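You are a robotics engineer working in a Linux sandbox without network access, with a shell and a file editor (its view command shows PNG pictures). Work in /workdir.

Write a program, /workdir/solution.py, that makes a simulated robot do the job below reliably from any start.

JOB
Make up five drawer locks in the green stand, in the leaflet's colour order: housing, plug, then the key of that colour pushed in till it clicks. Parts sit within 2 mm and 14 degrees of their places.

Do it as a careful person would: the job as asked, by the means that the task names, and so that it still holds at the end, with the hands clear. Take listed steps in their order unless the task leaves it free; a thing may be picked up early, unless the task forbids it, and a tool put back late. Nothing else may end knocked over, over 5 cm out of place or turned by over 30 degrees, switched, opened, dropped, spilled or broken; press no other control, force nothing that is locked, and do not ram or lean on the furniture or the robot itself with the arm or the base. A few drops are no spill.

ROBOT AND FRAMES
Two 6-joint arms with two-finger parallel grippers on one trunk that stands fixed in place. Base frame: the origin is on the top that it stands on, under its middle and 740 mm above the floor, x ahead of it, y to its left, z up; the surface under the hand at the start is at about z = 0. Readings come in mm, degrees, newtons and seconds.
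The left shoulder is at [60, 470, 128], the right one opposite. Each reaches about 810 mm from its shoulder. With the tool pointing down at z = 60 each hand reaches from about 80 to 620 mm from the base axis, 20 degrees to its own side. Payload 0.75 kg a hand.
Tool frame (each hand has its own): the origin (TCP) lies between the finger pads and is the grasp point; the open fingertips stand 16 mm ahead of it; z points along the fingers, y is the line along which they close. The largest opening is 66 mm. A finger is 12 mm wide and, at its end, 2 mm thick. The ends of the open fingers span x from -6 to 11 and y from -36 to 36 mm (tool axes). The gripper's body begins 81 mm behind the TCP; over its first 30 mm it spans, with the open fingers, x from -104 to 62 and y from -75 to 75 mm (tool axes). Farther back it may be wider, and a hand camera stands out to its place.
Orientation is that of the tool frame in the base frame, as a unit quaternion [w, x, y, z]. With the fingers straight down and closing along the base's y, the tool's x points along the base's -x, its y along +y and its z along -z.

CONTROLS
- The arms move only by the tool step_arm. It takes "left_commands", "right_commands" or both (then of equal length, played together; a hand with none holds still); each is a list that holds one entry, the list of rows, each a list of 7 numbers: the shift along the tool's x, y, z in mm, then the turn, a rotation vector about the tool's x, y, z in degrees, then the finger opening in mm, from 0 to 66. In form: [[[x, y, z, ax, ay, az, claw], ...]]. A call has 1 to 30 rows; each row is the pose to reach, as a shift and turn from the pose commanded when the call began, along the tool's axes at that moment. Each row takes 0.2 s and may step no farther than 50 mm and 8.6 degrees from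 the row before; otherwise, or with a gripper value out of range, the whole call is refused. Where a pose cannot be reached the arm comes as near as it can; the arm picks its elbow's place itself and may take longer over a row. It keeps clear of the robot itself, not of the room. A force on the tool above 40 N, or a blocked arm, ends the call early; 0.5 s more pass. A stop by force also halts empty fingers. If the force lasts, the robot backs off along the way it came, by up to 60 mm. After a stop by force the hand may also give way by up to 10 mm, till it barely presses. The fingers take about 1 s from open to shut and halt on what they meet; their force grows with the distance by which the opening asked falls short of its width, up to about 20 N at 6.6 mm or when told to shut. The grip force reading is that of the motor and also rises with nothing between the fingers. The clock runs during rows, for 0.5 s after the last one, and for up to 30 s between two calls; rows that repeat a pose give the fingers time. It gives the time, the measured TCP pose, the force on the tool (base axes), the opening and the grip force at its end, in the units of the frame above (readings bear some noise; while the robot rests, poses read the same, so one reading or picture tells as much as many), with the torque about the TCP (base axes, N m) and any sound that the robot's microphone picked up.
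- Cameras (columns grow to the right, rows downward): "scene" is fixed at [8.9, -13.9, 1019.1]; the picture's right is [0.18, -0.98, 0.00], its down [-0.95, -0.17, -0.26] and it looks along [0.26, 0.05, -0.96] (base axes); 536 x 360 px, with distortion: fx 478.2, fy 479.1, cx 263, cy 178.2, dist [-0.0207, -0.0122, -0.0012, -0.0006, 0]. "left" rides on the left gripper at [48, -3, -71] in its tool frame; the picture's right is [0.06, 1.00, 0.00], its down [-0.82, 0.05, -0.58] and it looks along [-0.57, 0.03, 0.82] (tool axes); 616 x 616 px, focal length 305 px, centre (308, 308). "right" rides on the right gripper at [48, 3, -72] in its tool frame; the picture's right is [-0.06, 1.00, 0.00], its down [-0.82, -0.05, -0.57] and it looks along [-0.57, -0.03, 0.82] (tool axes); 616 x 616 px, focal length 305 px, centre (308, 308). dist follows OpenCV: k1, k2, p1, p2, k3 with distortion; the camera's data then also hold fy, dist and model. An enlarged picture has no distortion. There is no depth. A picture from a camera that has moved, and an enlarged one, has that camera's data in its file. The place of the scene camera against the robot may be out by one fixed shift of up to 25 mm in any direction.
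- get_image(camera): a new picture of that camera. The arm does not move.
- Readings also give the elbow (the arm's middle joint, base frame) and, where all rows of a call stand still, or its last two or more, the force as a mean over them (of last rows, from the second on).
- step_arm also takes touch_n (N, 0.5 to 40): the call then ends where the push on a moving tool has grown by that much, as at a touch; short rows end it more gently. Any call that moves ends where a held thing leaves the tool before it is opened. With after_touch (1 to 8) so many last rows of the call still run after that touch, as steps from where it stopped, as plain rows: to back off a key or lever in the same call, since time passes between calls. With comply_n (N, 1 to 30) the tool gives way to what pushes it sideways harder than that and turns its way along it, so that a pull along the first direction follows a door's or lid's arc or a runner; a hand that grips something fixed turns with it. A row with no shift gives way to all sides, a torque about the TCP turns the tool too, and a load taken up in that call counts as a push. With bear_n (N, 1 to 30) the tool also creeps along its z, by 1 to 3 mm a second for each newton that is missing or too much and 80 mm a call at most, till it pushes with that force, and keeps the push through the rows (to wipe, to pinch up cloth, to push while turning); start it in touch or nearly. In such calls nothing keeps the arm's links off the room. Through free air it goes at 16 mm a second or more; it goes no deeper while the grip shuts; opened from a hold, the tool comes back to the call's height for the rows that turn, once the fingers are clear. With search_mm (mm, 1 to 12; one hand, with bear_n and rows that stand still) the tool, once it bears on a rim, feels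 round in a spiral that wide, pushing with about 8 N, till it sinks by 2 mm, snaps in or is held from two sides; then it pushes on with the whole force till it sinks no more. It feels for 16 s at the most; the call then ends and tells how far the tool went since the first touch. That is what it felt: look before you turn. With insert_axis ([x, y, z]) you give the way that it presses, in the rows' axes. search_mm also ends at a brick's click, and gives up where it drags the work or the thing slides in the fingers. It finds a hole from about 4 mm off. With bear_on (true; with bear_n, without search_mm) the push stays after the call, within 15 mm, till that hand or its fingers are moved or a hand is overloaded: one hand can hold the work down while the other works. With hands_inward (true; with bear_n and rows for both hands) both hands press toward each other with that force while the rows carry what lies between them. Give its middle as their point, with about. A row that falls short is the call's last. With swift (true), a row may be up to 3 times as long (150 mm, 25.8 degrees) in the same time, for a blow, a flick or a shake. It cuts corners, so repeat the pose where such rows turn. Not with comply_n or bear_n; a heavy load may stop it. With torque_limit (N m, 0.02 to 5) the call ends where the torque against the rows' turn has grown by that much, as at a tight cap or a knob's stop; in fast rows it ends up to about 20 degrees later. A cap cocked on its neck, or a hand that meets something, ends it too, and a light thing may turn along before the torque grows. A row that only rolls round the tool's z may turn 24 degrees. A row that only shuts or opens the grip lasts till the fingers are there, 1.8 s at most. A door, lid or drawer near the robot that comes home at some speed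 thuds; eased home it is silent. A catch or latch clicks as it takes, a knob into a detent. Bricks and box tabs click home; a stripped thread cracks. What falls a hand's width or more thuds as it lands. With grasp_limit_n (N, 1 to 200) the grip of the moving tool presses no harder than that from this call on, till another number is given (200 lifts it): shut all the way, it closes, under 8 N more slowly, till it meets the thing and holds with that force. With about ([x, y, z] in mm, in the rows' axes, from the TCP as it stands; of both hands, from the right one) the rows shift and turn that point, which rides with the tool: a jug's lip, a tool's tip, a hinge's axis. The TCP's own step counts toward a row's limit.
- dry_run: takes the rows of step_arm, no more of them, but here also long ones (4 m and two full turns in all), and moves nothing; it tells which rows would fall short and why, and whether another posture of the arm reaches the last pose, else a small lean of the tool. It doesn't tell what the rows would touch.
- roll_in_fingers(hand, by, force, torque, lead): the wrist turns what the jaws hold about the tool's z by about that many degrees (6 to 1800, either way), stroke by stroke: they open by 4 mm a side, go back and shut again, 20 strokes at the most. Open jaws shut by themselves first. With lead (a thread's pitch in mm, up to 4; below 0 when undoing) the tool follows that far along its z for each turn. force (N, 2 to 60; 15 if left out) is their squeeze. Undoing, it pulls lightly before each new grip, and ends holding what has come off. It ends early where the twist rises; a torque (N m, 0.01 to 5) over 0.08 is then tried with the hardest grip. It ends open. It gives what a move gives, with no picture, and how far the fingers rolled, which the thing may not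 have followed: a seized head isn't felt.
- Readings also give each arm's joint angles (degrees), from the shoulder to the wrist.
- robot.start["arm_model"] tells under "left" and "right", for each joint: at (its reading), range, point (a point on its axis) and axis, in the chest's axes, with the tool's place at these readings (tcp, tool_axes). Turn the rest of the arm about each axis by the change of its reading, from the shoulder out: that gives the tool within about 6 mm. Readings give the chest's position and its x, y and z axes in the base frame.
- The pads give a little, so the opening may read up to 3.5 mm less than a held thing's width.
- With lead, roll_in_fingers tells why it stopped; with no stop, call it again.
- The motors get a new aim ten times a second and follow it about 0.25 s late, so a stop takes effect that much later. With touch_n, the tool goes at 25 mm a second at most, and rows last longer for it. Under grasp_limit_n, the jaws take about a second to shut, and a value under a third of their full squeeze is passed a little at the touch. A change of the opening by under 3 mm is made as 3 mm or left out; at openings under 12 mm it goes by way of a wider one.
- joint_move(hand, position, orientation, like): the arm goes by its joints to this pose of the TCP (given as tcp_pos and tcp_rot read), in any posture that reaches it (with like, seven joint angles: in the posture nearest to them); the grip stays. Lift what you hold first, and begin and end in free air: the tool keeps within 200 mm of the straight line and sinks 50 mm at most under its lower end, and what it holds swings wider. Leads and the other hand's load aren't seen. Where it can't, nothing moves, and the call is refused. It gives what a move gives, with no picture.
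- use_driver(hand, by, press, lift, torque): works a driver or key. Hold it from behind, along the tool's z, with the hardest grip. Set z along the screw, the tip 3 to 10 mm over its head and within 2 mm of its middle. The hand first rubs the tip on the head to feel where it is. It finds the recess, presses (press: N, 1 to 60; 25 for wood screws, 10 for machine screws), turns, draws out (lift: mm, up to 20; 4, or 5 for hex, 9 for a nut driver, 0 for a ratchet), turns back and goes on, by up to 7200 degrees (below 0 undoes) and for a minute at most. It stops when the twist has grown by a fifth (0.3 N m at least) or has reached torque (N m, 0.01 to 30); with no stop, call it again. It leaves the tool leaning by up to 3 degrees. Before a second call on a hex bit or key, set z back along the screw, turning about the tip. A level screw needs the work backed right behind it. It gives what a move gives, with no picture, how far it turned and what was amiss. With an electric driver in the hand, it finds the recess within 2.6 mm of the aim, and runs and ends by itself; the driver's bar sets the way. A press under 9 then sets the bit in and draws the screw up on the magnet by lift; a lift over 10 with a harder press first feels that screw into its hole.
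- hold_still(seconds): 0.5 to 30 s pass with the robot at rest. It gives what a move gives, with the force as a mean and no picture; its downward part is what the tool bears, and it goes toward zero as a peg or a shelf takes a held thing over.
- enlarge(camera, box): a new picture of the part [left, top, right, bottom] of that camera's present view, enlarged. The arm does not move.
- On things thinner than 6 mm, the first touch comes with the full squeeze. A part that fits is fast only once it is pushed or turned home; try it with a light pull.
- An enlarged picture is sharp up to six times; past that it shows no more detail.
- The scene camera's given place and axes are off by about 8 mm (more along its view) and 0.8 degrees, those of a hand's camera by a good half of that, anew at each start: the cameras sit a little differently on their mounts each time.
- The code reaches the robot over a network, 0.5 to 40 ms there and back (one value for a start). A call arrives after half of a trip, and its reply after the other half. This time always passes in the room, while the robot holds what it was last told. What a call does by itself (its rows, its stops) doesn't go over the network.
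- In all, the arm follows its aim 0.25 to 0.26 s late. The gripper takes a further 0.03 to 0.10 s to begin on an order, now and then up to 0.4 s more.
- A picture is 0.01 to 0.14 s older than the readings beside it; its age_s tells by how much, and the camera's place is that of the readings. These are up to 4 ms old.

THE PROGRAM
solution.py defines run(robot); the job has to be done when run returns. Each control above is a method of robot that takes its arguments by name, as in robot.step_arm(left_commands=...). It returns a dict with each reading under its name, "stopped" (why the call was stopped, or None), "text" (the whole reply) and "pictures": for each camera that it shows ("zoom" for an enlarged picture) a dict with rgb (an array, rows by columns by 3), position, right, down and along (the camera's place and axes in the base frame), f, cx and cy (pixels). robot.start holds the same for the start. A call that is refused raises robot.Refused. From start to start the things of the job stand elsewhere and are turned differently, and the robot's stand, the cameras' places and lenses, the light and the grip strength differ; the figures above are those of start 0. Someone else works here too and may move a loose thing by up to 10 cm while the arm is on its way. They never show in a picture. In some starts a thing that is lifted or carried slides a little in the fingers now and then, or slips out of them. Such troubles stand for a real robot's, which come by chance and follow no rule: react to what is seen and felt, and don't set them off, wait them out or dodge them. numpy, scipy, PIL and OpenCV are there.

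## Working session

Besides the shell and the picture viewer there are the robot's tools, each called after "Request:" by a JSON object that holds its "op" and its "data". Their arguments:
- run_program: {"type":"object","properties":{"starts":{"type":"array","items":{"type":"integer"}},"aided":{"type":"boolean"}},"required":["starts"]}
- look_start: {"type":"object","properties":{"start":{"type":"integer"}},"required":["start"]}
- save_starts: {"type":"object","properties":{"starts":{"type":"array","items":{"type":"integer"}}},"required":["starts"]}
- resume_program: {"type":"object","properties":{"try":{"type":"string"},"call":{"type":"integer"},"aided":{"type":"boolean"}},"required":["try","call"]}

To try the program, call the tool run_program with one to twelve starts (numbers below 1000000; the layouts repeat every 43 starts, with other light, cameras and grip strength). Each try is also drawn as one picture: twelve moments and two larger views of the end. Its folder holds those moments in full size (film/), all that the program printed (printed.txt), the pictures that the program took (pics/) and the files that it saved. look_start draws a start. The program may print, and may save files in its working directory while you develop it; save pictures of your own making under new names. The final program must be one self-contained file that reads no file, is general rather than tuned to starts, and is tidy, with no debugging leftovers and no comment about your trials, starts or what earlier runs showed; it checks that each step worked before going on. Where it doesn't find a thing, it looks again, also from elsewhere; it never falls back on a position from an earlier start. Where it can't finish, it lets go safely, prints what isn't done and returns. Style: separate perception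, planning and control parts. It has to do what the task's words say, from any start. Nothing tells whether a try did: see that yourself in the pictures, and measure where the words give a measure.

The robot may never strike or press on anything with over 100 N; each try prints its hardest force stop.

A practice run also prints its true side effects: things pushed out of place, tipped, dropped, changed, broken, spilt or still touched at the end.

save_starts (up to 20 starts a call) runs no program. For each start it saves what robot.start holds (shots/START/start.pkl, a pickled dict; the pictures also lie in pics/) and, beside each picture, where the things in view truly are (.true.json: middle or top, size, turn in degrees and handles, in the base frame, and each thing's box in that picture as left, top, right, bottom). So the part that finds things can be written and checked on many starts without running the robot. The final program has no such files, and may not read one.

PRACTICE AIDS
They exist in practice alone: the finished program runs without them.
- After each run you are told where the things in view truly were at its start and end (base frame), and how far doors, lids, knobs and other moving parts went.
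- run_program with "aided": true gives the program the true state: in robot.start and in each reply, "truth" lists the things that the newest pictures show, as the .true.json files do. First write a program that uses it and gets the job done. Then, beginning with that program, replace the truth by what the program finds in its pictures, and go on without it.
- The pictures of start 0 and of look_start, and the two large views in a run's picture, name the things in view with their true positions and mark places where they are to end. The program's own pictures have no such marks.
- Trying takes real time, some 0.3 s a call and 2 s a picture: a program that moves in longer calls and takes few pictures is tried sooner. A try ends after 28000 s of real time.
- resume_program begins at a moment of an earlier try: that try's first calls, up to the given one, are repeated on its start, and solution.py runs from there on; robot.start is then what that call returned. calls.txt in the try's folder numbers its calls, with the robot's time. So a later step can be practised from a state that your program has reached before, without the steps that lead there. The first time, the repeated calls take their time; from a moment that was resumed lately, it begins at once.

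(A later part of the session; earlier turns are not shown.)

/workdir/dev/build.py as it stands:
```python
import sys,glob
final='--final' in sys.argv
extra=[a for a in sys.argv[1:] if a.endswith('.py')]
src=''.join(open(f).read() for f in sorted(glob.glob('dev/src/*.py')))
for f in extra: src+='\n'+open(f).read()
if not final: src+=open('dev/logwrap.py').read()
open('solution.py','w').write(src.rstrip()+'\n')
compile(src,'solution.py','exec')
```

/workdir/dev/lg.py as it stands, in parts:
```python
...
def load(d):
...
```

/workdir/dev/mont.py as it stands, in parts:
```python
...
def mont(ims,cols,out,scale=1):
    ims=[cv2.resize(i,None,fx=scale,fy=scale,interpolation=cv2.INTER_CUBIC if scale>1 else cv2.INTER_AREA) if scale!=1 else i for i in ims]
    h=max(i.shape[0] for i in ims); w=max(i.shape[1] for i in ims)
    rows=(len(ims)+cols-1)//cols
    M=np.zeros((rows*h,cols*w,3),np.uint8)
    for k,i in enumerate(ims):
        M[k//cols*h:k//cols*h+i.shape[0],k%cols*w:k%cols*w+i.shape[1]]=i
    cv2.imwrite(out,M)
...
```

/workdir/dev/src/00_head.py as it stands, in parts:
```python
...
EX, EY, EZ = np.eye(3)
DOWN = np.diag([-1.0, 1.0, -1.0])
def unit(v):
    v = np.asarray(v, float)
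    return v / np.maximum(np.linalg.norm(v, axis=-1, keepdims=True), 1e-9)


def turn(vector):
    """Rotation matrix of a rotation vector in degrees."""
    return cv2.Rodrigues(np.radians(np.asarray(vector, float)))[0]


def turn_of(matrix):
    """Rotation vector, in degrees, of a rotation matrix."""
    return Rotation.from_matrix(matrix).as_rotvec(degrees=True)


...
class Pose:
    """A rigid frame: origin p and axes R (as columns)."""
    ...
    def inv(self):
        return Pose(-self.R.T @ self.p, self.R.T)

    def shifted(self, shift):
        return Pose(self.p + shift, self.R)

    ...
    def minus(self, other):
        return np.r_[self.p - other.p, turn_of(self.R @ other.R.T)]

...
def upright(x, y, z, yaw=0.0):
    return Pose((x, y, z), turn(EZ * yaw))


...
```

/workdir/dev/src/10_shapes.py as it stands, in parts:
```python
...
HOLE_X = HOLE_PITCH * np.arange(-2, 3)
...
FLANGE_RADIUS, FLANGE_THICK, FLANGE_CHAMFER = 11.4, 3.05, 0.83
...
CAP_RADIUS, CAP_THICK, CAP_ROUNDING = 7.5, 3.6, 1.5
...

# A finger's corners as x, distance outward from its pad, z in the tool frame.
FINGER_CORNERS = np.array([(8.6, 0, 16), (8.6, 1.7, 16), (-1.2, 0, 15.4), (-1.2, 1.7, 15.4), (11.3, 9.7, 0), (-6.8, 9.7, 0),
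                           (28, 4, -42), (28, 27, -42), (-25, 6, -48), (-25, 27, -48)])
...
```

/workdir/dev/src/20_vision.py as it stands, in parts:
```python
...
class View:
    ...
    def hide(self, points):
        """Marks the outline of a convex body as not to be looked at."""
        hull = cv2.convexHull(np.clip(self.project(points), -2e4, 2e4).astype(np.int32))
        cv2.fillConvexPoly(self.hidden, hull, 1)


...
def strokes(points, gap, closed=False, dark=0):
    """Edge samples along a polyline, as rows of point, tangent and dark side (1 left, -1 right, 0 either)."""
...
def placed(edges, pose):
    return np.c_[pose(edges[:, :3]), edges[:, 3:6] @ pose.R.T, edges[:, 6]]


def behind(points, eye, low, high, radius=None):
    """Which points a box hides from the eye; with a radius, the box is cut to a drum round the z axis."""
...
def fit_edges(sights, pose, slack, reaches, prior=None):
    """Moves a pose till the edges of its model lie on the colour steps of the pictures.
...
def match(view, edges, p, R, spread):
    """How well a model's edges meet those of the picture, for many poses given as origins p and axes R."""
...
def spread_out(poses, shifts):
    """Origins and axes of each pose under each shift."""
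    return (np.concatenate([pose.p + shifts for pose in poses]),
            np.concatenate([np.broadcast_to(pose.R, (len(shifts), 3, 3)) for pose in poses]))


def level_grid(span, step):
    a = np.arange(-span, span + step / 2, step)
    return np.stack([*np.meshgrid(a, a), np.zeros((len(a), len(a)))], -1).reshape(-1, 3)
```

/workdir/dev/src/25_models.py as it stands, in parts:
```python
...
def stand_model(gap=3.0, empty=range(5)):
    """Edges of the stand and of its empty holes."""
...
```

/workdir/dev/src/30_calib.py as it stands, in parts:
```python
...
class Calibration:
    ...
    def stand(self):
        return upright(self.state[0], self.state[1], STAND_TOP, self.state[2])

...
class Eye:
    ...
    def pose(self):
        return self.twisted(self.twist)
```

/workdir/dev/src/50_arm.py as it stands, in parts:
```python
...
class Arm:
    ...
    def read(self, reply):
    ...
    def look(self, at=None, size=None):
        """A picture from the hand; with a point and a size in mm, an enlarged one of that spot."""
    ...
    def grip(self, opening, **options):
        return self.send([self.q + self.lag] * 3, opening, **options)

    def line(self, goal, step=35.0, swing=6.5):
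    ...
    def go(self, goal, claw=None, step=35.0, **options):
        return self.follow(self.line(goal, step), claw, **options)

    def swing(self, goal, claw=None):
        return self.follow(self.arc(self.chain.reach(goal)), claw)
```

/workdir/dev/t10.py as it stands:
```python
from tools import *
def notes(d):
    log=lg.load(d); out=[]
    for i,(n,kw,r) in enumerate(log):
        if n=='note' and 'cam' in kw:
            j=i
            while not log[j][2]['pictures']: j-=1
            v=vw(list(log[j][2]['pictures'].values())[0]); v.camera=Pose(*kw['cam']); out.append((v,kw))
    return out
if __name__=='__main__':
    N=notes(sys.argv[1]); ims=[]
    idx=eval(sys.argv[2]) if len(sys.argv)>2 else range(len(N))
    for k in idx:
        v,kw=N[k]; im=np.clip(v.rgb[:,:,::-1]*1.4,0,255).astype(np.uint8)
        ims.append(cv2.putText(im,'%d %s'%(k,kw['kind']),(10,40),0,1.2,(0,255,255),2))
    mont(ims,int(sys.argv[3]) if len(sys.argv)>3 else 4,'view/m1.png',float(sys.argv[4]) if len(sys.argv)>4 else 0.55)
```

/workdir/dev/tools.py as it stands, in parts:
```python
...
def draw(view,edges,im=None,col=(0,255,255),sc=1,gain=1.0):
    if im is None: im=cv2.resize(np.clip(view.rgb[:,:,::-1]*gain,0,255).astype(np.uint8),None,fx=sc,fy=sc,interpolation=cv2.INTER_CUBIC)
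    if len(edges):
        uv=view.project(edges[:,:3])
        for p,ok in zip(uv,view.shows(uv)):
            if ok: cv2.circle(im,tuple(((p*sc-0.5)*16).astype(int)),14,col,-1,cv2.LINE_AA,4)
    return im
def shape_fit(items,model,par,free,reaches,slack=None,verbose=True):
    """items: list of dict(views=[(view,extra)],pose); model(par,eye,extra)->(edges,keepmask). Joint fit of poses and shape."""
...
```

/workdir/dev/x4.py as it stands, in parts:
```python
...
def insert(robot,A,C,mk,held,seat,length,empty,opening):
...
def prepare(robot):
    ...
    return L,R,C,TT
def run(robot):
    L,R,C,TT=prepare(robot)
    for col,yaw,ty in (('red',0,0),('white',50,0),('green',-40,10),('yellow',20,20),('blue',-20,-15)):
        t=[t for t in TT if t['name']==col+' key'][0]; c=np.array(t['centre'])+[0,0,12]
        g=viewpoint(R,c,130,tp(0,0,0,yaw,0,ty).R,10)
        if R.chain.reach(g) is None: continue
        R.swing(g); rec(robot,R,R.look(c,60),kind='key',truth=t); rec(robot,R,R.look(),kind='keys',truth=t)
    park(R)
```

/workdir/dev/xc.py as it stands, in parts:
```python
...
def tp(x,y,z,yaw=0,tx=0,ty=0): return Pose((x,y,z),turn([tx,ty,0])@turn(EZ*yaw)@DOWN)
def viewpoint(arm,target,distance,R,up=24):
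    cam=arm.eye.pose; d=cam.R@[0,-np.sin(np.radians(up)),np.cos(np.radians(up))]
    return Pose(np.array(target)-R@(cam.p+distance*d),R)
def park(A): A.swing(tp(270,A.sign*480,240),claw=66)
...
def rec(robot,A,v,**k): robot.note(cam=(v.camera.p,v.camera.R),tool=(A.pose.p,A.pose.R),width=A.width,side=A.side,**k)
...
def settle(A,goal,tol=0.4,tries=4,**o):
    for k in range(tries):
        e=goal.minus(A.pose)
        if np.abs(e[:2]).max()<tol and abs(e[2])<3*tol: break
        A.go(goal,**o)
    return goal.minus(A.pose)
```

View /workdir/view/m1.png

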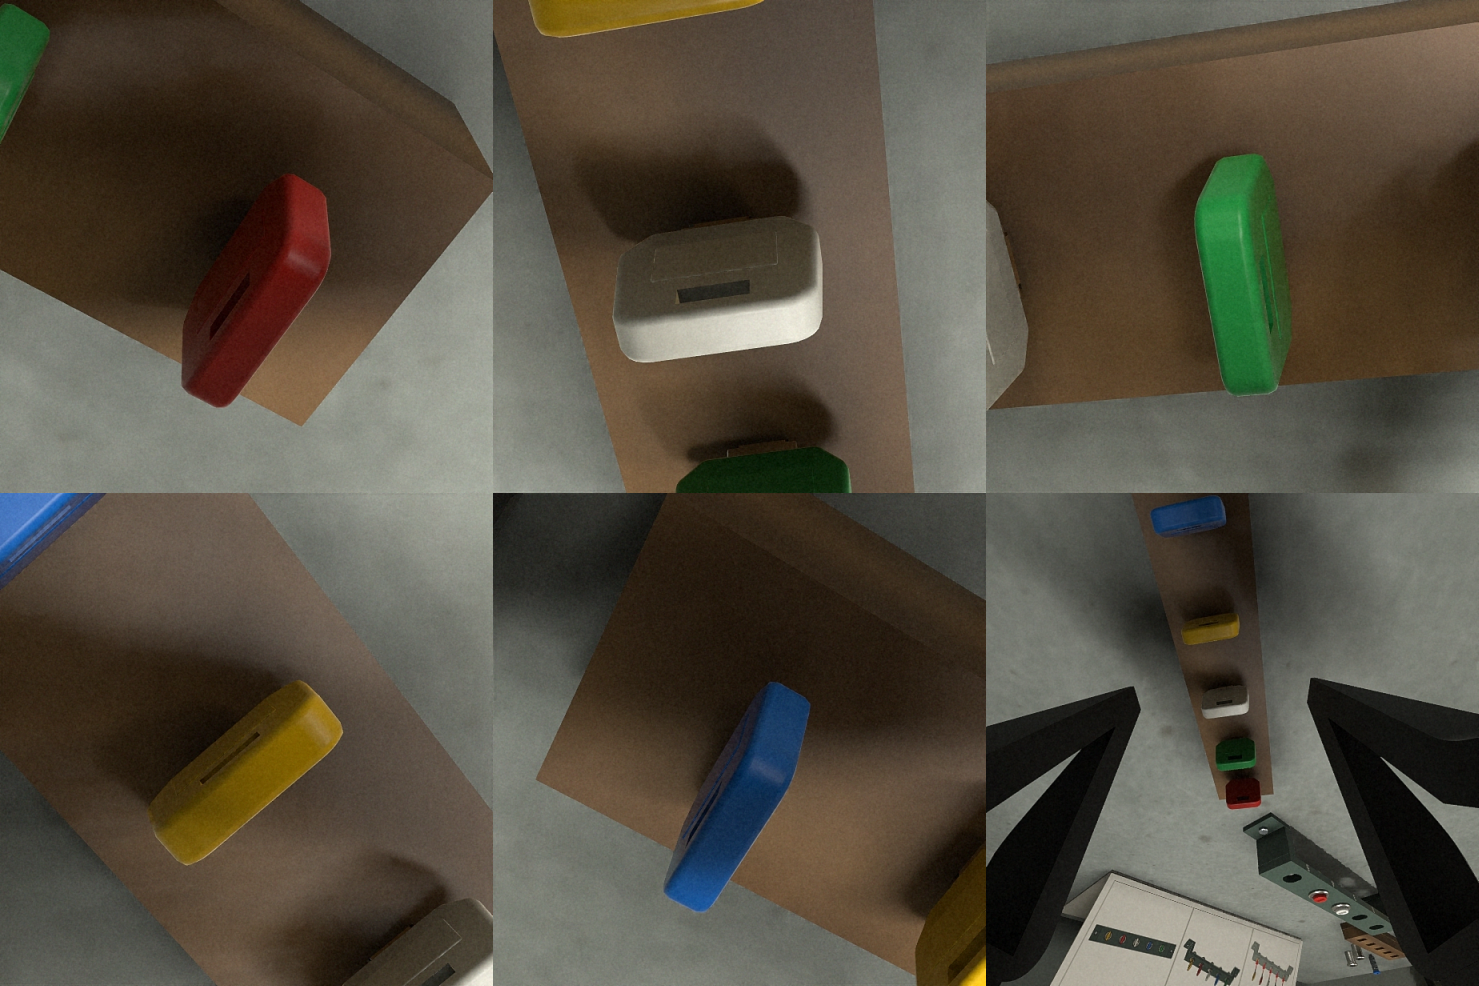

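```bash
cd /workdir && cat > dev/c_key.py <<'E'
from t10 import *
def core(p):
    r=p['rho']; a=np.radians([0,30,60,90]); c=p['rc']
    half=np.vstack([np.c_[p['a']-c+(c-r)*np.cos(a),-c+(c-r)*np.sin(a)],[(p['a']-r,-p['z1']),(p['a2'],-p['z2']+r)]])
    yz=np.vstack([half,half*[-1,1]])
    return np.vstack([np.c_[np.full(len(yz),s*(p['b']-r)),yz] for s in (1,-1)])
_c={}
def puffed(p,eye):
    c=core(p); s=unit(c-eye); e1=unit(np.cross(s,[0.01,1,0.02])); e2=np.cross(s,e1); a=np.arange(24)*np.pi/12
    return (c[:,None]+p['rho']*(np.cos(a)[:,None]*e1[:,None]+np.sin(a)[:,None]*e2[:,None])).reshape(-1,3)
def km(p,eye,ex):
    P=puffed(p,eye); key=tuple(eye)
    if key not in _c:
        z=unit([0,0,-12]-eye); x=unit(np.cross(z,[0.01,1,0.02])); y=np.cross(z,x); d=P-eye
        h=cv2.convexHull(np.float32(np.c_[d@x,d@y]/(d@z)[:,None]*1000),returnPoints=False)[:,0]
        L=np.linalg.norm(P[np.roll(h,-1)]-P[h],axis=1); cum=np.r_[0,np.cumsum(L)]; t=(np.arange(140)+.5)/140*cum[-1]; i=np.searchsorted(cum,t)-1
        _c[key]=(h[i],np.roll(h,-1)[i],((t-cum[i])/L[i])[:,None])
    i,j,t=_c[key]; out=np.c_[P[i]*(1-t)+P[j]*t,unit(P[j]-P[i]),np.zeros(len(t))]
    x=np.sign(eye[0])*p['b']; c=[(x,p['sy'],-p['s0']),(x,-p['sy'],-p['s0']),(x,-p['sy'],-p['s1']),(x,p['sy'],-p['s1'])]
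    sl=np.vstack([line(a,b,n) for a,b,n in zip(c,c[1:]+c[:1],(12,3,12,3))])
    e=[out,sl]; keep=[np.ones(len(out),bool),np.full(len(sl),abs(eye[0])>12)]
    if 'bl' in p:
        for b in blade(p,eye): e.append(b); keep.append(~behind(b[:,:3],eye,(-p['b'],-p['a'],-p['z1']),(p['b'],p['a'],0))&~behind(b[:,:3],eye,(-p['b'],-p['a2']-1,-p['z2']),(p['b'],p['a2']+1,0))&bool(ex))
    return np.vstack(e),np.concatenate(keep)
KP=dict(a=12.5,b=3,rho=1.0,rc=3.5,z1=17,a2=8,z2=23,sy=4.2,s0=3,s1=6.5)
if __name__=='__main__':
    items=[]
    for v,kw in notes('runs/013_start1'):
        if kw['kind']!='key': continue
        t=kw['truth']; g=upright(*t['centre'][:2],59,t['yaw']); m=lambda eye:(lambda e,k:e[k])(*km(KP,eye,0))
        sh=level_grid(12,1); s=match(v,m(g.inv()(v.camera.p)),*spread_out([g],sh),12); g=g.shifted(sh[s.argmax()])
        f=fit_edges([(v,m)],g,[2,2,1,1,1,2],[2,1.5,1,.7,.5]); print(f.score,f.pose.p,f.pose.yaw)
        items.append(dict(views=[(v,0)],pose=f.pose,prior=g,slack=[3,3,1,1,1,3]))
    par=shape_fit(items,km,KP,['b','rho','rc','z1','a2','z2','sy','s0','s1'],[1.5,1.5,1,1,1,.7,.7,.5,.5,.4,.3])
    ims=[]
    for it in items:
        v=it['views'][0][0]; e,k=km(par,it['pose'].inv()(v.camera.p),0); ims.append(draw(v,placed(e[k],it['pose']),gain=1.3)[130:560,100:530]); print(it['pose'].p,turn_of(it['pose'].R@turn(-EZ*it['pose'].yaw)))
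    mont(ims,3,'view/m1.png',1)
E
python3 dev/c_key.py
```

```text
0.7203490813559877 [ 214.79 -214.69   55.83] -124.37417828844973
0.6186842862318598 [ 175.16 -273.34   56.63] -124.37098537126396
0.7166581616871451 [ 193.35 -245.19   55.96] -123.95808659266505
0.7059626313148099 [ 153.66 -303.8    54.84] -124.01882689263037
0.7815020943527712 [ 134.38 -334.82   56.07] -123.93978223714824
score 0.76 b=3.02(0.02) rho=1.44(0.06) rc=5.44(0.12) z1=17.62(0.24) a2=7.96(0.10) z2=23.02(0.30) sy=4.23(0.04) s0=3.00(0.11) s1=6.19(0.10)
[ 214.47 -215.13   57.81] [ 0.08  0.91 -0.  ]
[ 175.23 -273.85   57.54] [-0.86  1.42 -0.01]
[ 193.3  -244.79   58.16] [0.91 0.47 0.  ]
[ 153.66 -304.01   56.14] [-0.43  0.31 -0.  ]
[ 133.7  -334.73   58.33] [ 0.44  0.68 -0.  ]
```

View /workdir/view/m1.png

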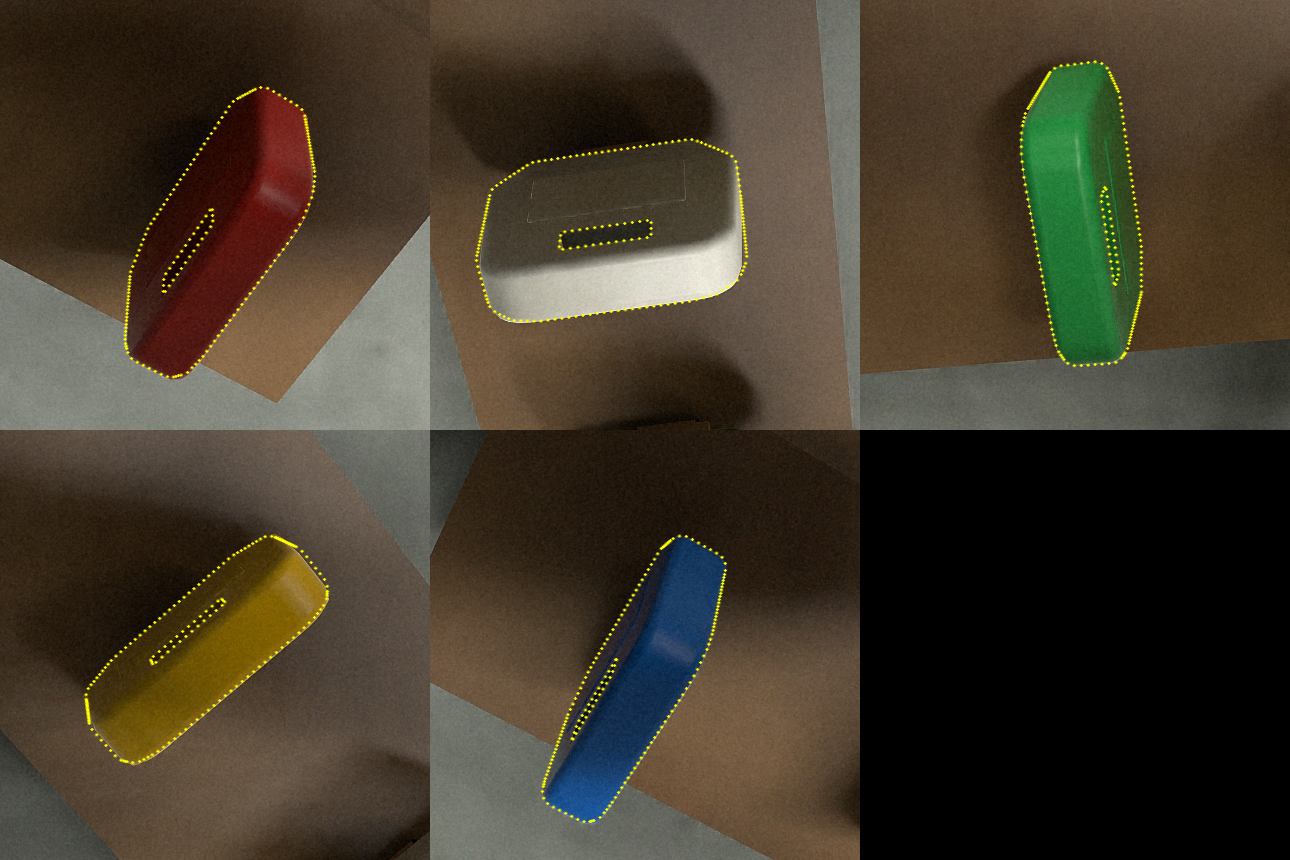

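```bash
cd /workdir && python3 - <<'E'
s=open('dev/src/10_shapes.py').read()
s=s.replace('''
# A finger's corners''','''BOW_HALF_WIDTH, BOW_HALF_THICK, BOW_ROUNDING, BOW_CORNER = 12.5, 3.0, 1.4, 5.4
BOW_SIDE_END, BOW_NECK, BOW_END, KEY_LENGTH = 17.6, 8.0, 23.0, 56.0
RING_SLOT = (4.2, 3.0, 6.2)

# A finger's corners''')
open('dev/src/10_shapes.py','w').write(s)
open('dev/src/25_models.py','a').write('''

def outline(corners, rounding, eye, gap):
    """The outline of a convex body: the hull of its corners, thickened by the rounding."""
    sight = unit(corners.mean(0) - eye)
    across = np.linalg.svd(sight[None])[2][1:]
    angles = np.arange(16) * np.pi / 8
    points = (corners[:, None] + rounding * np.c_[np.cos(angles), np.sin(angles)] @ across).reshape(-1, 3)
    flat = (points - eye) @ across.T / ((points - eye) @ sight)[:, None]
    hull = points[cv2.convexHull(np.float32(1000 * flat), returnPoints=False)[:, 0]]
    sides = np.roll(hull, -1, 0) - hull
    ends = np.cumsum(np.linalg.norm(sides, axis=1))
    at = np.arange(gap / 2, ends[-1], gap)
    k = np.searchsorted(ends, at)
    return np.c_[hull[k] + sides[k] - (ends[k] - at)[:, None] * unit(sides[k]), unit(sides[k]), 0 * at]


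def key_model(gap=1.0, seated=False):
    angles, inner = np.radians([0, 30, 60, 90]), BOW_CORNER - BOW_ROUNDING
    half = np.vstack([[BOW_HALF_WIDTH - BOW_CORNER, -BOW_CORNER] + inner * np.c_[np.cos(angles), np.sin(angles)],
                      [(BOW_HALF_WIDTH - BOW_ROUNDING, -BOW_SIDE_END), (BOW_NECK, BOW_ROUNDING - BOW_END)]])
    corners = np.array([(sx * (BOW_HALF_THICK - BOW_ROUNDING), sy * y, z) for y, z in half for sx in (1, -1) for sy in (1, -1)])
    y, top, bottom = RING_SLOT

    def model(eye):
        parts = [outline(corners, BOW_ROUNDING, eye, 0.6 * gap)]
        if abs(eye[0]) > 0.15 * np.linalg.norm(eye):
            x = np.sign(eye[0]) * BOW_HALF_THICK
            parts.append(strokes([(x, y, -top), (x, -y, -top), (x, -y, -bottom), (x, y, -bottom)], gap, closed=True))
        return np.vstack(parts)

    return model
''')
s=open('dev/x4.py').read()
s=s[:s.index('def run(')]+'''
def run(robot):
    L,A,C,TT=prepare(robot); print('-----')
    for k,col,phi,tilt,opening in ((2,'white',90,0,20),(3,'red',0,-35,40)):
        t=[t for t in TT if t['name']==col+' key'][0]; part=upright(*t['centre'][:2],59,t['yaw'])
        def G(phi):
            R=turn(EZ*phi)@DOWN@turn(EY*tilt); return Pose(np.array([0,0,-10])-R@np.array([3.7,0,16-6]),R)
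        if tilt: g=max([G(phi),G(phi+180)],key=lambda g:(part*g).R[1,2])
        else: g=min([G(phi),G(phi+180)],key=lambda g:(part*g).R[0,0])
        A.swing((part*g).shifted(EZ*70),claw=opening); A.go((part*g).shifted(EZ*30))
        v=A.look(part([0,0,-10]),60); sh=level_grid(12,1); s=match(v,key_model(2)(part.inv()(v.camera.p)),*spread_out([part],sh),12)
        f=fit_edges([(v,key_model())],part.shifted(sh[s.argmax()]),[2,2,1.5,1,1,2],[2,1.5,1,.7,.5]); print('key %.2f'%f.score,f.pose.minus(part)); rec(robot,A,v,kind='key',pose=(f.pose.p,f.pose.R))
        part=upright(*f.pose.p,f.pose.yaw)
        A.go(part*g,step=6); print(settle(A,part*g,0.6,3)[:3]); A.grip(0); print('w',A.width,(part*g).minus(A.pose)[:3])
        top=A.pose
        for h in (8,20,40,70):
            A.go(top.shifted(EZ*h),step=5); print(A.force,end='')
        held=g.inv(); p=A.pose*held; v=A.look(p([0,0,-22]),70); rec(robot,A,v,kind='hand',pose=(p.p,p.R))
        f=fit_edges([(v,key_model())],p,[1.5,1.5,1.5,1,1,1],[2,1.5,1,.7,.5,.3]); print('hand %.2f'%f.score,f.pose.minus(p))
        seat=C.stand*Pose((HOLE_X[k],0,FLANGE_THICK+CAP_THICK+27))
        seat=max([seat,seat*upright(0,0,0,180)],key=lambda s:(s*g).R[1,2] if tilt else -(s*g).R[0,0])
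        A.swing((seat*g).shifted(EZ*70)); A.go((seat*g).shifted(EZ*42))
        plug=seat*Pose((0,0,-27)); v=A.look(plug.p,90); rec(robot,A,v,kind='over'); rec(robot,A,A.look(plug.p,40),kind='over')
        p=A.pose*held; v.hide(p([(x,y,z) for x in (-4,4) for y in (-13,13) for z in (1,-24)]))
        f=fit_edges([(v,stand_model(1.5,[0,1,4]))],C.stand,[2,2,2,.3,.3,.5],[3,2,1.5,1,.7,.5]); s2=f.pose*C.stand.inv()*seat; print('stand %.2f'%f.score,s2.minus(seat))
        goal=s2*g; settle(A,goal.shifted(EZ*33))
        if k==2:
            L.swing(viewpoint(L,goal.p+[0,0,10],150,tp(0,0,0,90,-25,0).R,5)); rec(robot,L,L.look(goal.p+[0,0,10],75),kind='side',pose=((A.pose*held).p,(A.pose*held).R)); park(L)
        for h in (29,25,20,14,8,4,0,-4,-8,-14,-20):
            r=A.go(goal.shifted(EZ*h),step=2); print(h,goal.minus(A.pose)[:3],A.force,r['stopped'] or '',r.get('sound') or '')
            if r.get('sound'): print(r['text'][:150]); break
        rec(robot,A,A.look(plug.p+[0,0,10],70),kind='in')
        A.grip(opening); A.go(A.pose.shifted(EZ*35),step=8); rec(robot,A,A.look(plug.p+[0,0,10],70),kind='after'); A.go(A.pose.shifted(EZ*50))
    park(A); robot.get_image(camera='scene')
'''
open('dev/x4.py','w').write(s)
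E
python3 - <<'E'
import sys; sys.path.insert(0,'/workdir/dev')
from tools import *
R=DOWN@turn(EY*-35); print('camera dir (tool x) z:',R[2,0])
E
python3 dev/build.py dev/xc.py dev/x4.py
```

```text
camera dir (tool x) z: -0.573576436351046
```

Request:
{"op": "run_program", "data": {"starts": [1], "aided": true}}

```text
start 1: the program ran to its end; ended at 344 s after 275 calls; force stops 2, the hardest at 42 N; side effects: none; picture: runs/014_start1/film.png
truly, at the start (base frame, mm): drawer lock housing middle [166.0, 370.0, 12.0], turned -110.0 degrees; green-capped plug middle [257.0, 207.0, 17.0], turned 139.0 degrees; drawer lock housing middle [433.0, 393.0, 12.0], turned 178.0 degrees; blue-capped plug middle [406.0, 447.0, 17.0], turned 125.0 degrees; drawer lock housing middle [181.0, 200.0, 12.0], turned 69.0 degrees; white-capped plug middle [405.0, 36.0, 17.0], turned 73.0 degrees; drawer lock housing middle [214.0, 333.0, 12.0], turned -54.0 degrees; red-capped plug middle [219.0, 186.0, 17.0], turned 65.0 degrees; drawer lock housing middle [396.0, 352.0, 12.0], turned 45.0 degrees; yellow-capped plug middle [212.0, 145.0, 17.0], turned -169.0 degrees; green key middle [191.0, -245.0, 31.0], turned -125.0 degrees; blue key middle [129.0, -334.0, 31.0], turned -125.0 degrees; white key middle [170.0, -275.0, 31.0], turned -125.0 degrees; red key middle [211.0, -215.0, 31.0], turned -125.0 degrees; yellow key middle [150.0, -304.0, 31.0], turned -125.0 degrees; sealed carton middle [620.0, -446.0, 98.0], turned -91.0 degrees
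truly, at the end (base frame, mm): drawer lock housing middle [265.0, 20.0, 35.0], turned -93.0 degrees; green-capped plug middle [257.0, 207.0, 17.0], turned 139.0 degrees; drawer lock housing middle [433.0, 393.0, 12.0], turned 178.0 degrees; blue-capped plug middle [406.0, 447.0, 17.0], turned 125.0 degrees; drawer lock housing middle [265.0, -30.0, 35.0], turned 90.0 degrees; white-capped plug middle [344.0, 15.0, 7.0], turned -22.0 degrees; drawer lock housing middle [214.0, 333.0, 12.0], turned -54.0 degrees; red-capped plug middle [266.0, -30.0, 34.0], turned 90.0 degrees; drawer lock housing middle [396.0, 352.0, 12.0], turned 45.0 degrees; yellow-capped plug middle [212.0, 145.0, 17.0], turned -169.0 degrees; green key middle [191.0, -244.0, 31.0], turned -124.0 degrees; blue key middle [130.0, -333.0, 31.0], turned -125.0 degrees; white key middle [279.0, 14.0, 50.0], turned 95.0 degrees; red key middle [266.0, -30.0, 50.0], turned -89.0 degrees; yellow key middle [151.0, -303.0, 31.0], turned -125.0 degrees; shell board middle [252.0, 312.0, 6.0], turned -100.0 degrees
set [ 1.18 -0.17 -0.11] [ 0.  -1.6  1.8]
set [-0.03 -0.32  1.33] [-0.1 -1.1  5.5]
set [-0.09  0.26  1.46] [0.  2.7 9.8]
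hand 0.59 159 [ 0.14 -0.44 -0.47  1.07  1.13 -0.21]
found 0.69 [170.03  59.41  29.76] 65.8
near 0.65 [ 0.26 -0.12  0.76  0.27  0.31  0.25]
down [ 0.04 -0.16  0.23  0.11  0.01 -0.1 ] [ 0.04 -0.16  0.23  0.11  0.01 -0.1 ]
w 13.4 32.8 [ 0.03 -0.07  0.63  0.13  0.02 -0.26]
hand 0.67 157 [-0.22  0.11  1.52  0.37 -0.19 -0.25]
stand 0.66 [ 0.27  0.5   0.34 -0.45  0.04 -0.02]
hand 0.64 157 [ 0.04 -0.01  0.07  0.11  0.04  0.04]
[  0.29  -0.22 -27.74] [ 0.3 -3.8  1.7] None None
[ -0.02   0.26 -25.01] [ 0.8 -3.   2.1] None None
[ -0.92   0.33 -22.09] [ 1.  -1.4  2.7] None None
[ -0.44  -0.14 -15.5 ] [ 1.2 -1.5  3.2] None None
[ -0.34  -0.25 -10.  ] [ 0.4 -2.4  2.7] None None
[-0.16 -0.14 -4.52] [-1.3  1.3  2.5] None None
hand 0.59 151 [ 0.04 -0.11  0.35  2.62 -0.44 -0.24]
None
-----
key 0.83 [ 4.05  1.05 -0.13  0.76 -0.49  1.41]
[-1.02 -0.04 -2.49]
w 4.8 [-1.53 -0.65 -3.62]
[ 1.1  0.2 -4.1][ 0.8 -0.2 -4. ][-0.2  0.7 -3.1][ 0.5  0.6 -3.6]hand 0.75 [-1.02 -0.13 -3.08  0.66  0.55 -0.16]
stand 0.78 [ 0.23 -0.4  -0.35  0.09  0.29 -0.06]
29 [ -6.44   5.78 -24.11] [ 0.9 -8.4 15.5]  
25 [ -6.36   5.95 -24.24] [ 2.5 -7.9  3.7]  
20 [ -1.54   1.51 -22.31] [  0.7 -13.6  15.3]  
14 [ -0.79  -2.95 -20.11] [ 3.1 -2.7 22.2]  
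8 [  2.24  -4.23 -16.42] [ 2.9 -1.  30.9]  
4 [ 7.66 -3.33 -6.63] [-1.3 -5.4 26.5]  
0 [ 8.29 -3.75 -2.45] [-2.6 -5.  34. ]  
-4 [ 8.49 -3.89 -2.57] [-2.6 -7.7 -4.2] stopped in row 5 (right hand): the force on the tool passed its limit at 42 N (the readings are from after the stop); the commanded pose is now the measured one 
-8 [ 7.33 -6.01 -2.56] [0.4 5.3 9.2]  
-14 [ 5.64 -7.04 -1.47] [-3.8  0.8 17.1]  
-20 [-2.78  0.51 15.12] [-3.3  1.2 23.6]  
key 0.67 [ 6.5   3.2  -0.98 -2.8   1.68  0.88]
[0.38 0.14 0.38]
w 23.5 [0.38 0.11 0.55]
[ 0.8 -0.2 -5.8][ 0.7  1.2 -4.3][ 1.3 -0.4 -4.5][ 0.2  1.2 -4.4]hand 0.60 [ 0.74  0.24 -0.94  2.6  -2.67 -0.9 ]
stand 0.84 [ 1.18  0.11 -0.18 -0.17 -0.   -0.04]
29 [ -0.49  -0.39 -28.23] [1.4 1.5 3. ]  
25 [  0.01  -0.82 -25.41] [-1.2 -0.2  2.3]  
20 [  0.22  -0.8  -21.47] [-0.1  0.5  3.5]  
14 [  0.33  -0.97 -14.84] [0.6 2.7 4.2]  
8 [ 0.27 -0.94 -9.4 ] [0.5 1.9 4.7]  
4 [ 0.69 -0.95 -5.74] [0.8 0.8 5.6]  
0 [ 0.48 -0.62 -0.81] [0.6 3.  5. ]  
-4 [ 0.31 -0.9   2.08] [-0.4  0.3  9.4]  
-8 [-0.17 -1.41  2.37] [-2.8 -3.3 16.1]  
-14 [-0.73 -3.23  2.53] [-5.1 -7.  24.5]  
-20 [-0.86 -4.84  8.34] [-7.2 -9.1 31. ]
```

```bash
cd /workdir && python3 - <<'E'
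import sys; sys.path.insert(0,'/workdir/dev')
from t10 import *
N=notes('runs/014_start1'); print([(k,kw['kind']) for k,(v,kw) in enumerate(N)][41:])
log=lg.load('runs/014_start1')
ks=set()
for i,(n,kw,r) in enumerate(log):
    extra={k:r[k] for k in r if not k.startswith(('left','right','chest')) and k not in ('text','time_s','truth','pictures','stopped','age_s')}
    if extra or r.get('stopped') or 'click' in r.get('text',''): print(i,n,extra,r.get('stopped'),[l for l in r['text'].split('\n') if 'click' in l])
E
python3 dev/t10.py runs/014_start1 "[42,43,44,45,46,47,50,51,52,53,54]" 4 0.6
```

```text
[(41, 'after'), (42, 'key'), (43, 'hand'), (44, 'over'), (45, 'over'), (46, 'side'), (47, 'in'), (48, 'after'), (49, 'key'), (50, 'hand'), (51, 'over'), (52, 'over'), (53, 'in'), (54, 'after')]
0 start {'arm_model': {'left': {'at': [11.82, -7.34, 0.0, 93.99, -0.08, 94.25, 11.73], 'range': [[-175.0, 175.0], [-104.0, 70.0], [0.0, 0.0], [2.0, 178.0], [-175.0, 175.0], [-105.0, 126.0], [-175.0, 175.0]], 'point': [[60.0, 470.0, -48.0], [60.0, 470.0, 0.0], [60.0, 470.0, 0.0], [80.3, 465.8, 305.2], [275.7, 424.9, 316.9], [373.4, 404.4, 322.8], [371.9, 404.9, 218.0]], 'axis': [[0.0, 0.0, -1.0], [0.2048, 0.9788, 0.0], [0.0, 0.0, 0.0], [0.2048, 0.9788, 0.0], [-0.9771, 0.2044, -0.0586], [0.2047, 0.9788, 0.0014], [0.0149, -0.0046, 0.9999]], 'slides': [False, False, False, False, False, False, False], 'tcp': [370.5, 405.3, 123.0], 'tool_axes': [[-0.9999, 0.0007, 0.0141], [0.0007, 1.0, 0.0046], [-0.0141, 0.0046, -0.9999]]}, 'right': {'at': [0.1, -3.77, 0.0, 99.13, -0.02, 85.45, -0.12], 'range': [[-175.0, 175.0], [-104.0, 70.0], [0.0, 0.0], [2.0, 178.0], [-175.0, 175.0], [-105.0, 126.0], [-175.0, 175.0]], 'point': [[60.0, -470.0, -48.0], [60.0, -470.0, 0.0], [60.0, -470.0, 0.0], [99.7, -469.9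, 303.3], [298.8, -469.6, 284.6], [398.4, -469.4, 275.2], [396.9, -469.4, 170.5]], 'axis': [[0.0, 0.0, 1.0], [-0.0018, 1.0, 0.0], [0.0, 0.0, 0.0], [-0.0018, 1.0, 0.0], [0.9956, 0.0018, -0.0935], [-0.0018, 1.0, -0.0003], [-0.0143, -0.0004, -0.9999]], 'slides': [False, False, False, False, False, False, False], 'tcp': [395.6, -469.5, 75.5], 'tool_axes': [[-0.9999, -0.0031, 0.0135], [-0.0032, 1.0, -0.0003], [-0.0135, -0.0004, -0.9999]]}}} None []
4 enlarge {'2.99 times; it has an f, cx and cy of its own': ''} None []
6 get_image {'taken': ''} None []
7 get_image {'taken': ''} None []
10 get_image {'taken': ''} None []
13 get_image {'taken': ''} None []
16 get_image {'taken': ''} None []
19 get_image {'taken': ''} None []
22 get_image {'taken': ''} None []
25 get_image {'taken': ''} None []
28 get_image {'taken': ''} None []
33 enlarge {'2.99 times; it has an f, cx and cy of its own': ''} None []
35 get_image {'taken': ''} None []
36 get_image {'taken': ''} None []
39 get_image {'taken': ''} None []
42 get_image {'taken': ''} None []
45 get_image {'taken': ''} None []
48 get_image {'taken': ''} None []
51 get_image {'taken': ''} None []
54 get_image {'taken': ''} None []
57 get_image {'taken': ''} None []
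60 get_image {'taken': ''} None []
63 enlarge {'3.42 times; it has an f, cx and cy of its own': ''} None []
66 enlarge {'4.74 times; it has an f, cx and cy of its own': ''} None []
71 enlarge {'3.90 times; it has an f, cx and cy of its own': ''} None []
75 enlarge {'1.83 times; it has an f, cx and cy of its own': ''} None []
77 enlarge {'3.90 times; it has an f, cx and cy of its own': ''} None []
85 enlarge {'3.90 times; it has an f, cx and cy of its own': ''} None []
89 enlarge {'1.75 times; it has an f, cx and cy of its own': ''} None []
91 enlarge {'4.67 times; it has an f, cx and cy of its own': ''} None []
96 enlarge {'3.50 times; it has an f, cx and cy of its own': ''} None []
99 enlarge {'4.74 times; it has an f, cx and cy of its own': ''} None []
104 enlarge {'3.90 times; it has an f, cx and cy of its own': ''} None []
108 enlarge {'1.86 times; it has an f, cx and cy of its own': ''} None []
110 enlarge {'3.90 times; it has an f, cx and cy of its own': ''} None []
122 enlarge {'3.90 times; it has an f, cx and cy of its own': ''} None []
126 enlarge {'1.76 times; it has an f, cx and cy of its own': ''} None []
128 enlarge {'4.74 times; it has an f, cx and cy of its own': ''} None []
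133 enlarge {'3.46 times; it has an f, cx and cy of its own': ''} None []
136 enlarge {'4.60 times; it has an f, cx and cy of its own': ''} None []
142 enlarge {'3.90 times; it has an f, cx and cy of its own': ''} None []
150 enlarge {'3.90 times; it has an f, cx and cy of its own': ''} None []
154 enlarge {'3.54 times; it has an f, cx and cy of its own': ''} None []
159 enlarge {'3.50 times; it has an f, cx and cy of its own': ''} None []
162 enlarge {'4.74 times; it has an f, cx and cy of its own': ''} None []
167 enlarge {'3.90 times; it has an f, cx and cy of its own': ''} None []
171 enlarge {'2.01 times; it has an f, cx and cy of its own': ''} None []
173 enlarge {'3.90 times; it has an f, cx and cy of its own': ''} None []
185 enlarge {'3.90 times; it has an f, cx and cy of its own': ''} None []
189 enlarge {'1.95 times; it has an f, cx and cy of its own': ''} None []
191 enlarge {'5.22 times; it has an f, cx and cy of its own': ''} None []
196 enlarge {'3.46 times; it has an f, cx and cy of its own': ''} None []
199 enlarge {'4.74 times; it has an f, cx and cy of its own': ''} None []
204 enlarge {'3.90 times; it has an f, cx and cy of its own': ''} None []
212 enlarge {'3.90 times; it has an f, cx and cy of its own': ''} None []
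216 enlarge {'3.54 times; it has an f, cx and cy of its own': ''} None []
221 enlarge {'3.54 times; it has an f, cx and cy of its own': ''} None []
224 enlarge {'4.74 times; it has an f, cx and cy of its own': ''} None []
229 enlarge {'3.90 times; it has an f, cx and cy of its own': ''} None []
233 enlarge {'1.93 times; it has an f, cx and cy of its own': ''} None []
235 enlarge {'3.85 times; it has an f, cx and cy of its own': ''} None []
247 enlarge {'3.85 times; it has an f, cx and cy of its own': ''} None []
251 enlarge {'1.87 times; it has an f, cx and cy of its own': ''} None []
253 enlarge {'4.97 times; it has an f, cx and cy of its own': ''} None []
259 enlarge {'3.85 times; it has an f, cx and cy of its own': ''} None []
270 enlarge {'2.85 times; it has an f, cx and cy of its own': ''} None []
274 enlarge {'3.05 times; it has an f, cx and cy of its own': ''} None []
276 enlarge {'6.04 times; it has an f, cx and cy of its own': ''} None []
283 enlarge {'3.46 times; it has an f, cx and cy of its own': ''} None []
293 step_arm {'stops so far': '1, the hardest at 42 N', 'stopped in row 5 (right hand)': 'the force on the tool passed its limit at 42 N (the readings are from after the stop); the commanded pose is now the measured one'} stopped in row 5 (right hand): the force on the tool passed its limit at 42 N (the readings are from after the stop); the commanded pose is now the measured one []
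294 step_arm {'stops so far': '1, the hardest at 42 N'} None []
295 step_arm {'stops so far': '1, the hardest at 42 N'} None []
296 step_arm {'stops so far': '1, the hardest at 42 N'} None []
297 enlarge {'2.32 times; it has an f, cx and cy of its own': ''} None []
299 step_arm {'stops so far': '1, the hardest at 42 N'} None []
300 step_arm {'stops so far': '1, the hardest at 42 N'} None []
301 enlarge {'2.59 times; it has an f, cx and cy of its own': ''} None []
303 step_arm {'stops so far': '1, the hardest at 42 N'} None []
304 step_arm {'stops so far': '1, the hardest at 42 N'} None []
305 step_arm {'stops so far': '1, the hardest at 42 N'} None []
306 enlarge {'3.31 times; it has an f, cx and cy of its own': ''} None []
308 step_arm {'stops so far': '1, the hardest at 42 N'} None []
309 step_arm {'stops so far': '1, the hardest at 42 N'} None []
310 step_arm {'stops so far': '1, the hardest at 42 N'} None []
311 step_arm {'stops so far': '1, the hardest at 42 N'} None []
312 step_arm {'stops so far': '1, the hardest at 42 N'} None []
313 step_arm {'stops so far': '1, the hardest at 42 N'} None []
314 step_arm {'stops so far': '1, the hardest at 42 N'} None []
315 enlarge {'2.68 times; it has an f, cx and cy of its own': ''} None []
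317 step_arm {'stops so far': '1, the hardest at 42 N'} None []
318 step_arm {'stops so far': '1, the hardest at 42 N'} None []
319 enlarge {'2.44 times; it has an f, cx and cy of its own': ''} None []
321 enlarge {'5.50 times; it has an f, cx and cy of its own': ''} None []
323 step_arm {'stops so far': '1, the hardest at 42 N'} None []
324 step_arm {'stops so far': '1, the hardest at 42 N'} None []
325 step_arm {'stops so far': '1, the hardest at 42 N'} None []
326 step_arm {'stops so far': '1, the hardest at 42 N'} None []
327 step_arm {'stops so far': '1, the hardest at 42 N'} None []
328 step_arm {'stops so far': '1, the hardest at 42 N'} None []
329 step_arm {'stops so far': '1, the hardest at 42 N'} None []
330 step_arm {'stops so far': '1, the hardest at 42 N'} None []
331 step_arm {'stops so far': '1, the hardest at 42 N'} None []
332 step_arm {'stops so far': '1, the hardest at 42 N'} None []
333 step_arm {'stops so far': '1, the hardest at 42 N'} None []
334 step_arm {'heard': 'snap', 'stops so far': '1, the hardest at 42 N'} None []
335 step_arm {'stops so far': '1, the hardest at 42 N'} None []
336 step_arm {'stops so far': '1, the hardest at 42 N'} None []
337 step_arm {'stops so far': '1, the hardest at 42 N'} None []
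338 enlarge {'2.41 times; it has an f, cx and cy of its own': ''} None []
340 step_arm {'stops so far': '2, the hardest at 42 N', 'stopped in row 1 (right hand)': 'the force on the tool passed its limit at 40 N (the readings are from after the stop); the commanded pose is now the measured one'} stopped in row 1 (right hand): the force on the tool passed its limit at 40 N (the readings are from after the stop); the commanded pose is now the measured one []
341 step_arm {'stops so far': '2, the hardest at 42 N'} None []
342 enlarge {'2.70 times; it has an f, cx and cy of its own': ''} None []
344 step_arm {'stops so far': '2, the hardest at 42 N'} None []
345 step_arm {'stops so far': '2, the hardest at 42 N'} None []
346 get_image {'taken': ''} None []
```

View /workdir/view/m1.png

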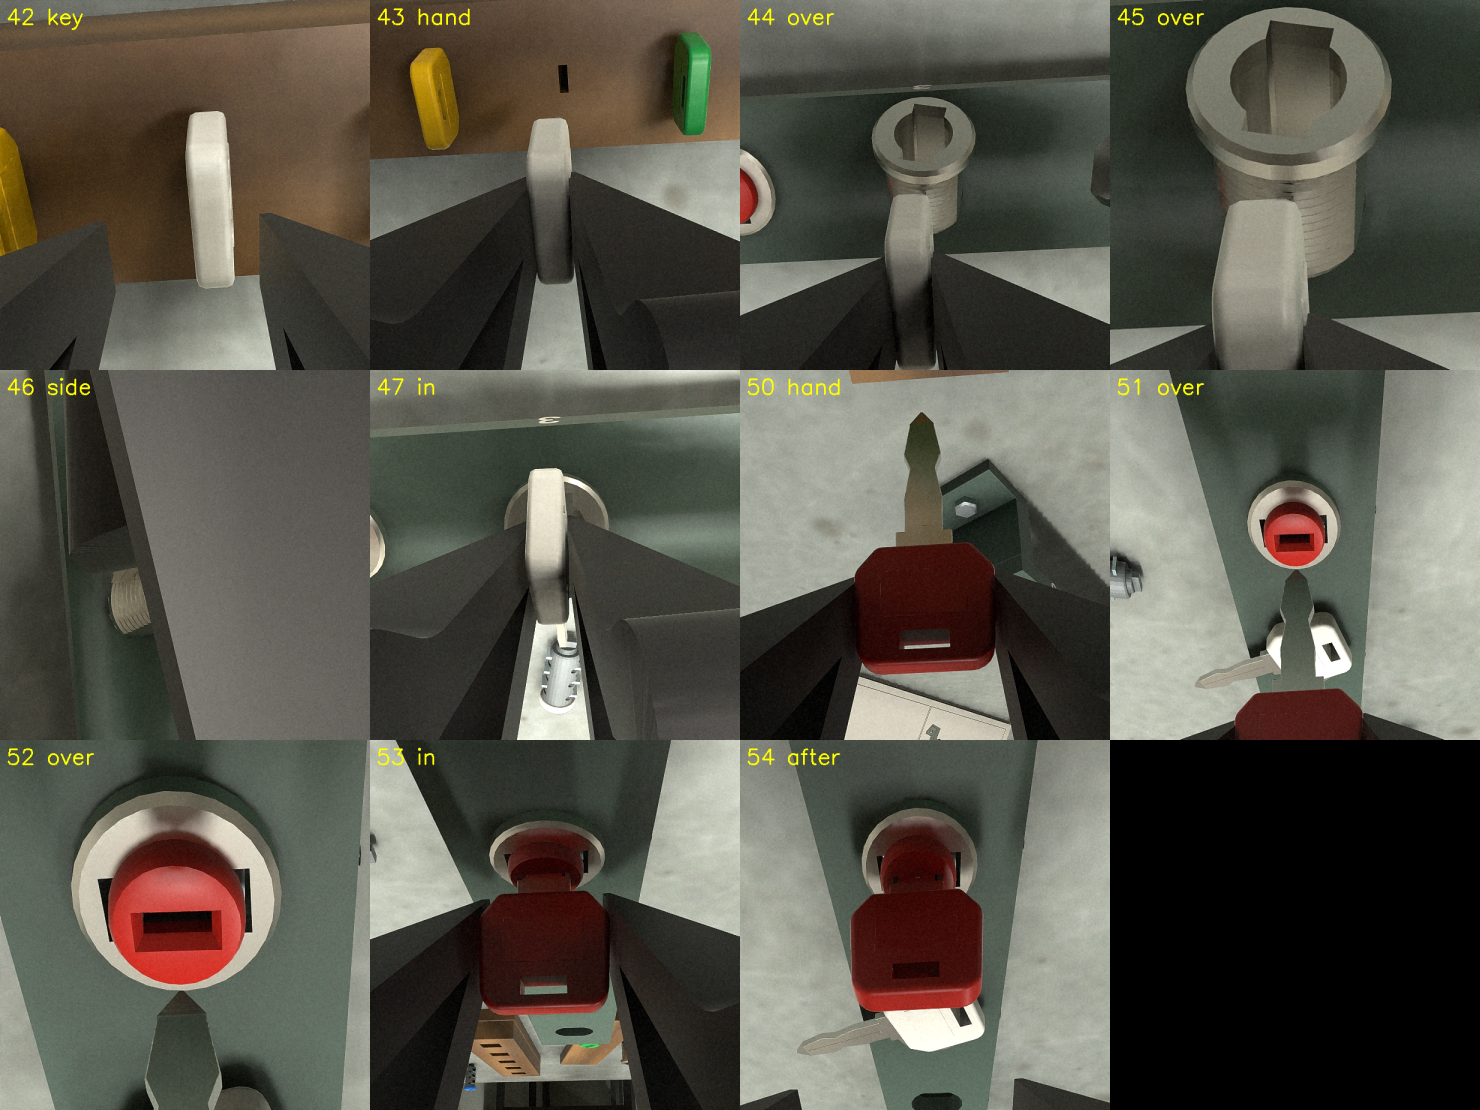

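```bash
cd /workdir
head -c 1500 runs/014_start1/printed.txt; python3 dev/t10.py runs/014_start1 "[2,3,4,5,6,7,26,27]" 4 0.5
```

```text
found 0.73 [161.02 370.82  24.57] -108.7
near 0.70 [ 0.52 -0.3   0.09  0.12  0.04  0.11]
down [-0.16  0.4   0.02  0.2   0.    0.05] [-0.16  0.4   0.02  0.2   0.    0.05]
w 21.2 32.8 [-0.04  0.02  0.32  0.11 -0.13  0.51]
hand 0.61 167 [-0.04 -0.07  0.65  0.27  0.65  0.73]
stand 0.60 [ 0.23 -0.22 -0.23  0.2   0.33  0.21]
hand 0.68 167 [-0.   -0.01 -0.12 -0.05  0.1   0.01]
hand 0.30 158 [ 2.2  -0.24 -4.14  0.91 -1.02 -0.89]
None
found 0.71 [179.11 200.9   24.25] -109.7
near 0.67 [-0.06  0.05  0.13  0.32  0.87 -0.01]
down [-0.12  0.07 -0.56 -0.22  0.18 -0.36] [-0.12  0.07 -0.56 -0.22  0.18 -0.36]
w 21.2 32.7 [ 0.37 -0.23  0.35 -0.13  0.18  0.25]
hand 0.58 174 [ 0.47 -0.31  0.41  0.06  0.85  0.26]
stand 0.64 [ 0.28 -0.16 -0.54  0.03  0.22  0.02]
hand 0.68 175 [ 0.02  0.09 -0.05  0.13  0.07  0.03]
hand 0.22 163 [ 0.85 -1.62 -1.09  2.25 -0.55  4.22]
None
found 0.72 [405.93  39.89  31.8 ] 74.3
near 0.70 [ 0.07  0.14 -0.18  0.03  0.1  -0.22]
down [ 1.32  1.12 -1.39  0.09 -0.32  0.15] [ 0.43  0.51  0.23  0.01 -0.06  0.06]
w 13.4 33.0 [-0.56  0.08  0.16 -0.08  0.19 -0.37]
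hand 0.61 160 [-0.2   0.13  0.51 -0.04  0.36 -0.63]
set [-0.37  0.13 -2.48] [ 0.1 -0.4  2.9]
set [-0.29  0.11 -0.67] [ 0.9 -1.7  1.5]
set [-0.48  0.49  1.59] [-0.4  6.9  1.9]
set [-0.52  1.29  1.62] [ 1.5 -1.8 10.2]
hand 0.59 161 [ 0.04 -0.08 -0.02  1.09 -0.09  0.65]
found 0.67 [170.1   58.65  31.31] 73.9
near 0.67 [ 0.16  0.28 -0.61  0.37  0.11  0.12]
down [-0.58  0.57 -0.29  0.03  0.18  0.11] [-0.58  0.57 -0.29  0.03
```

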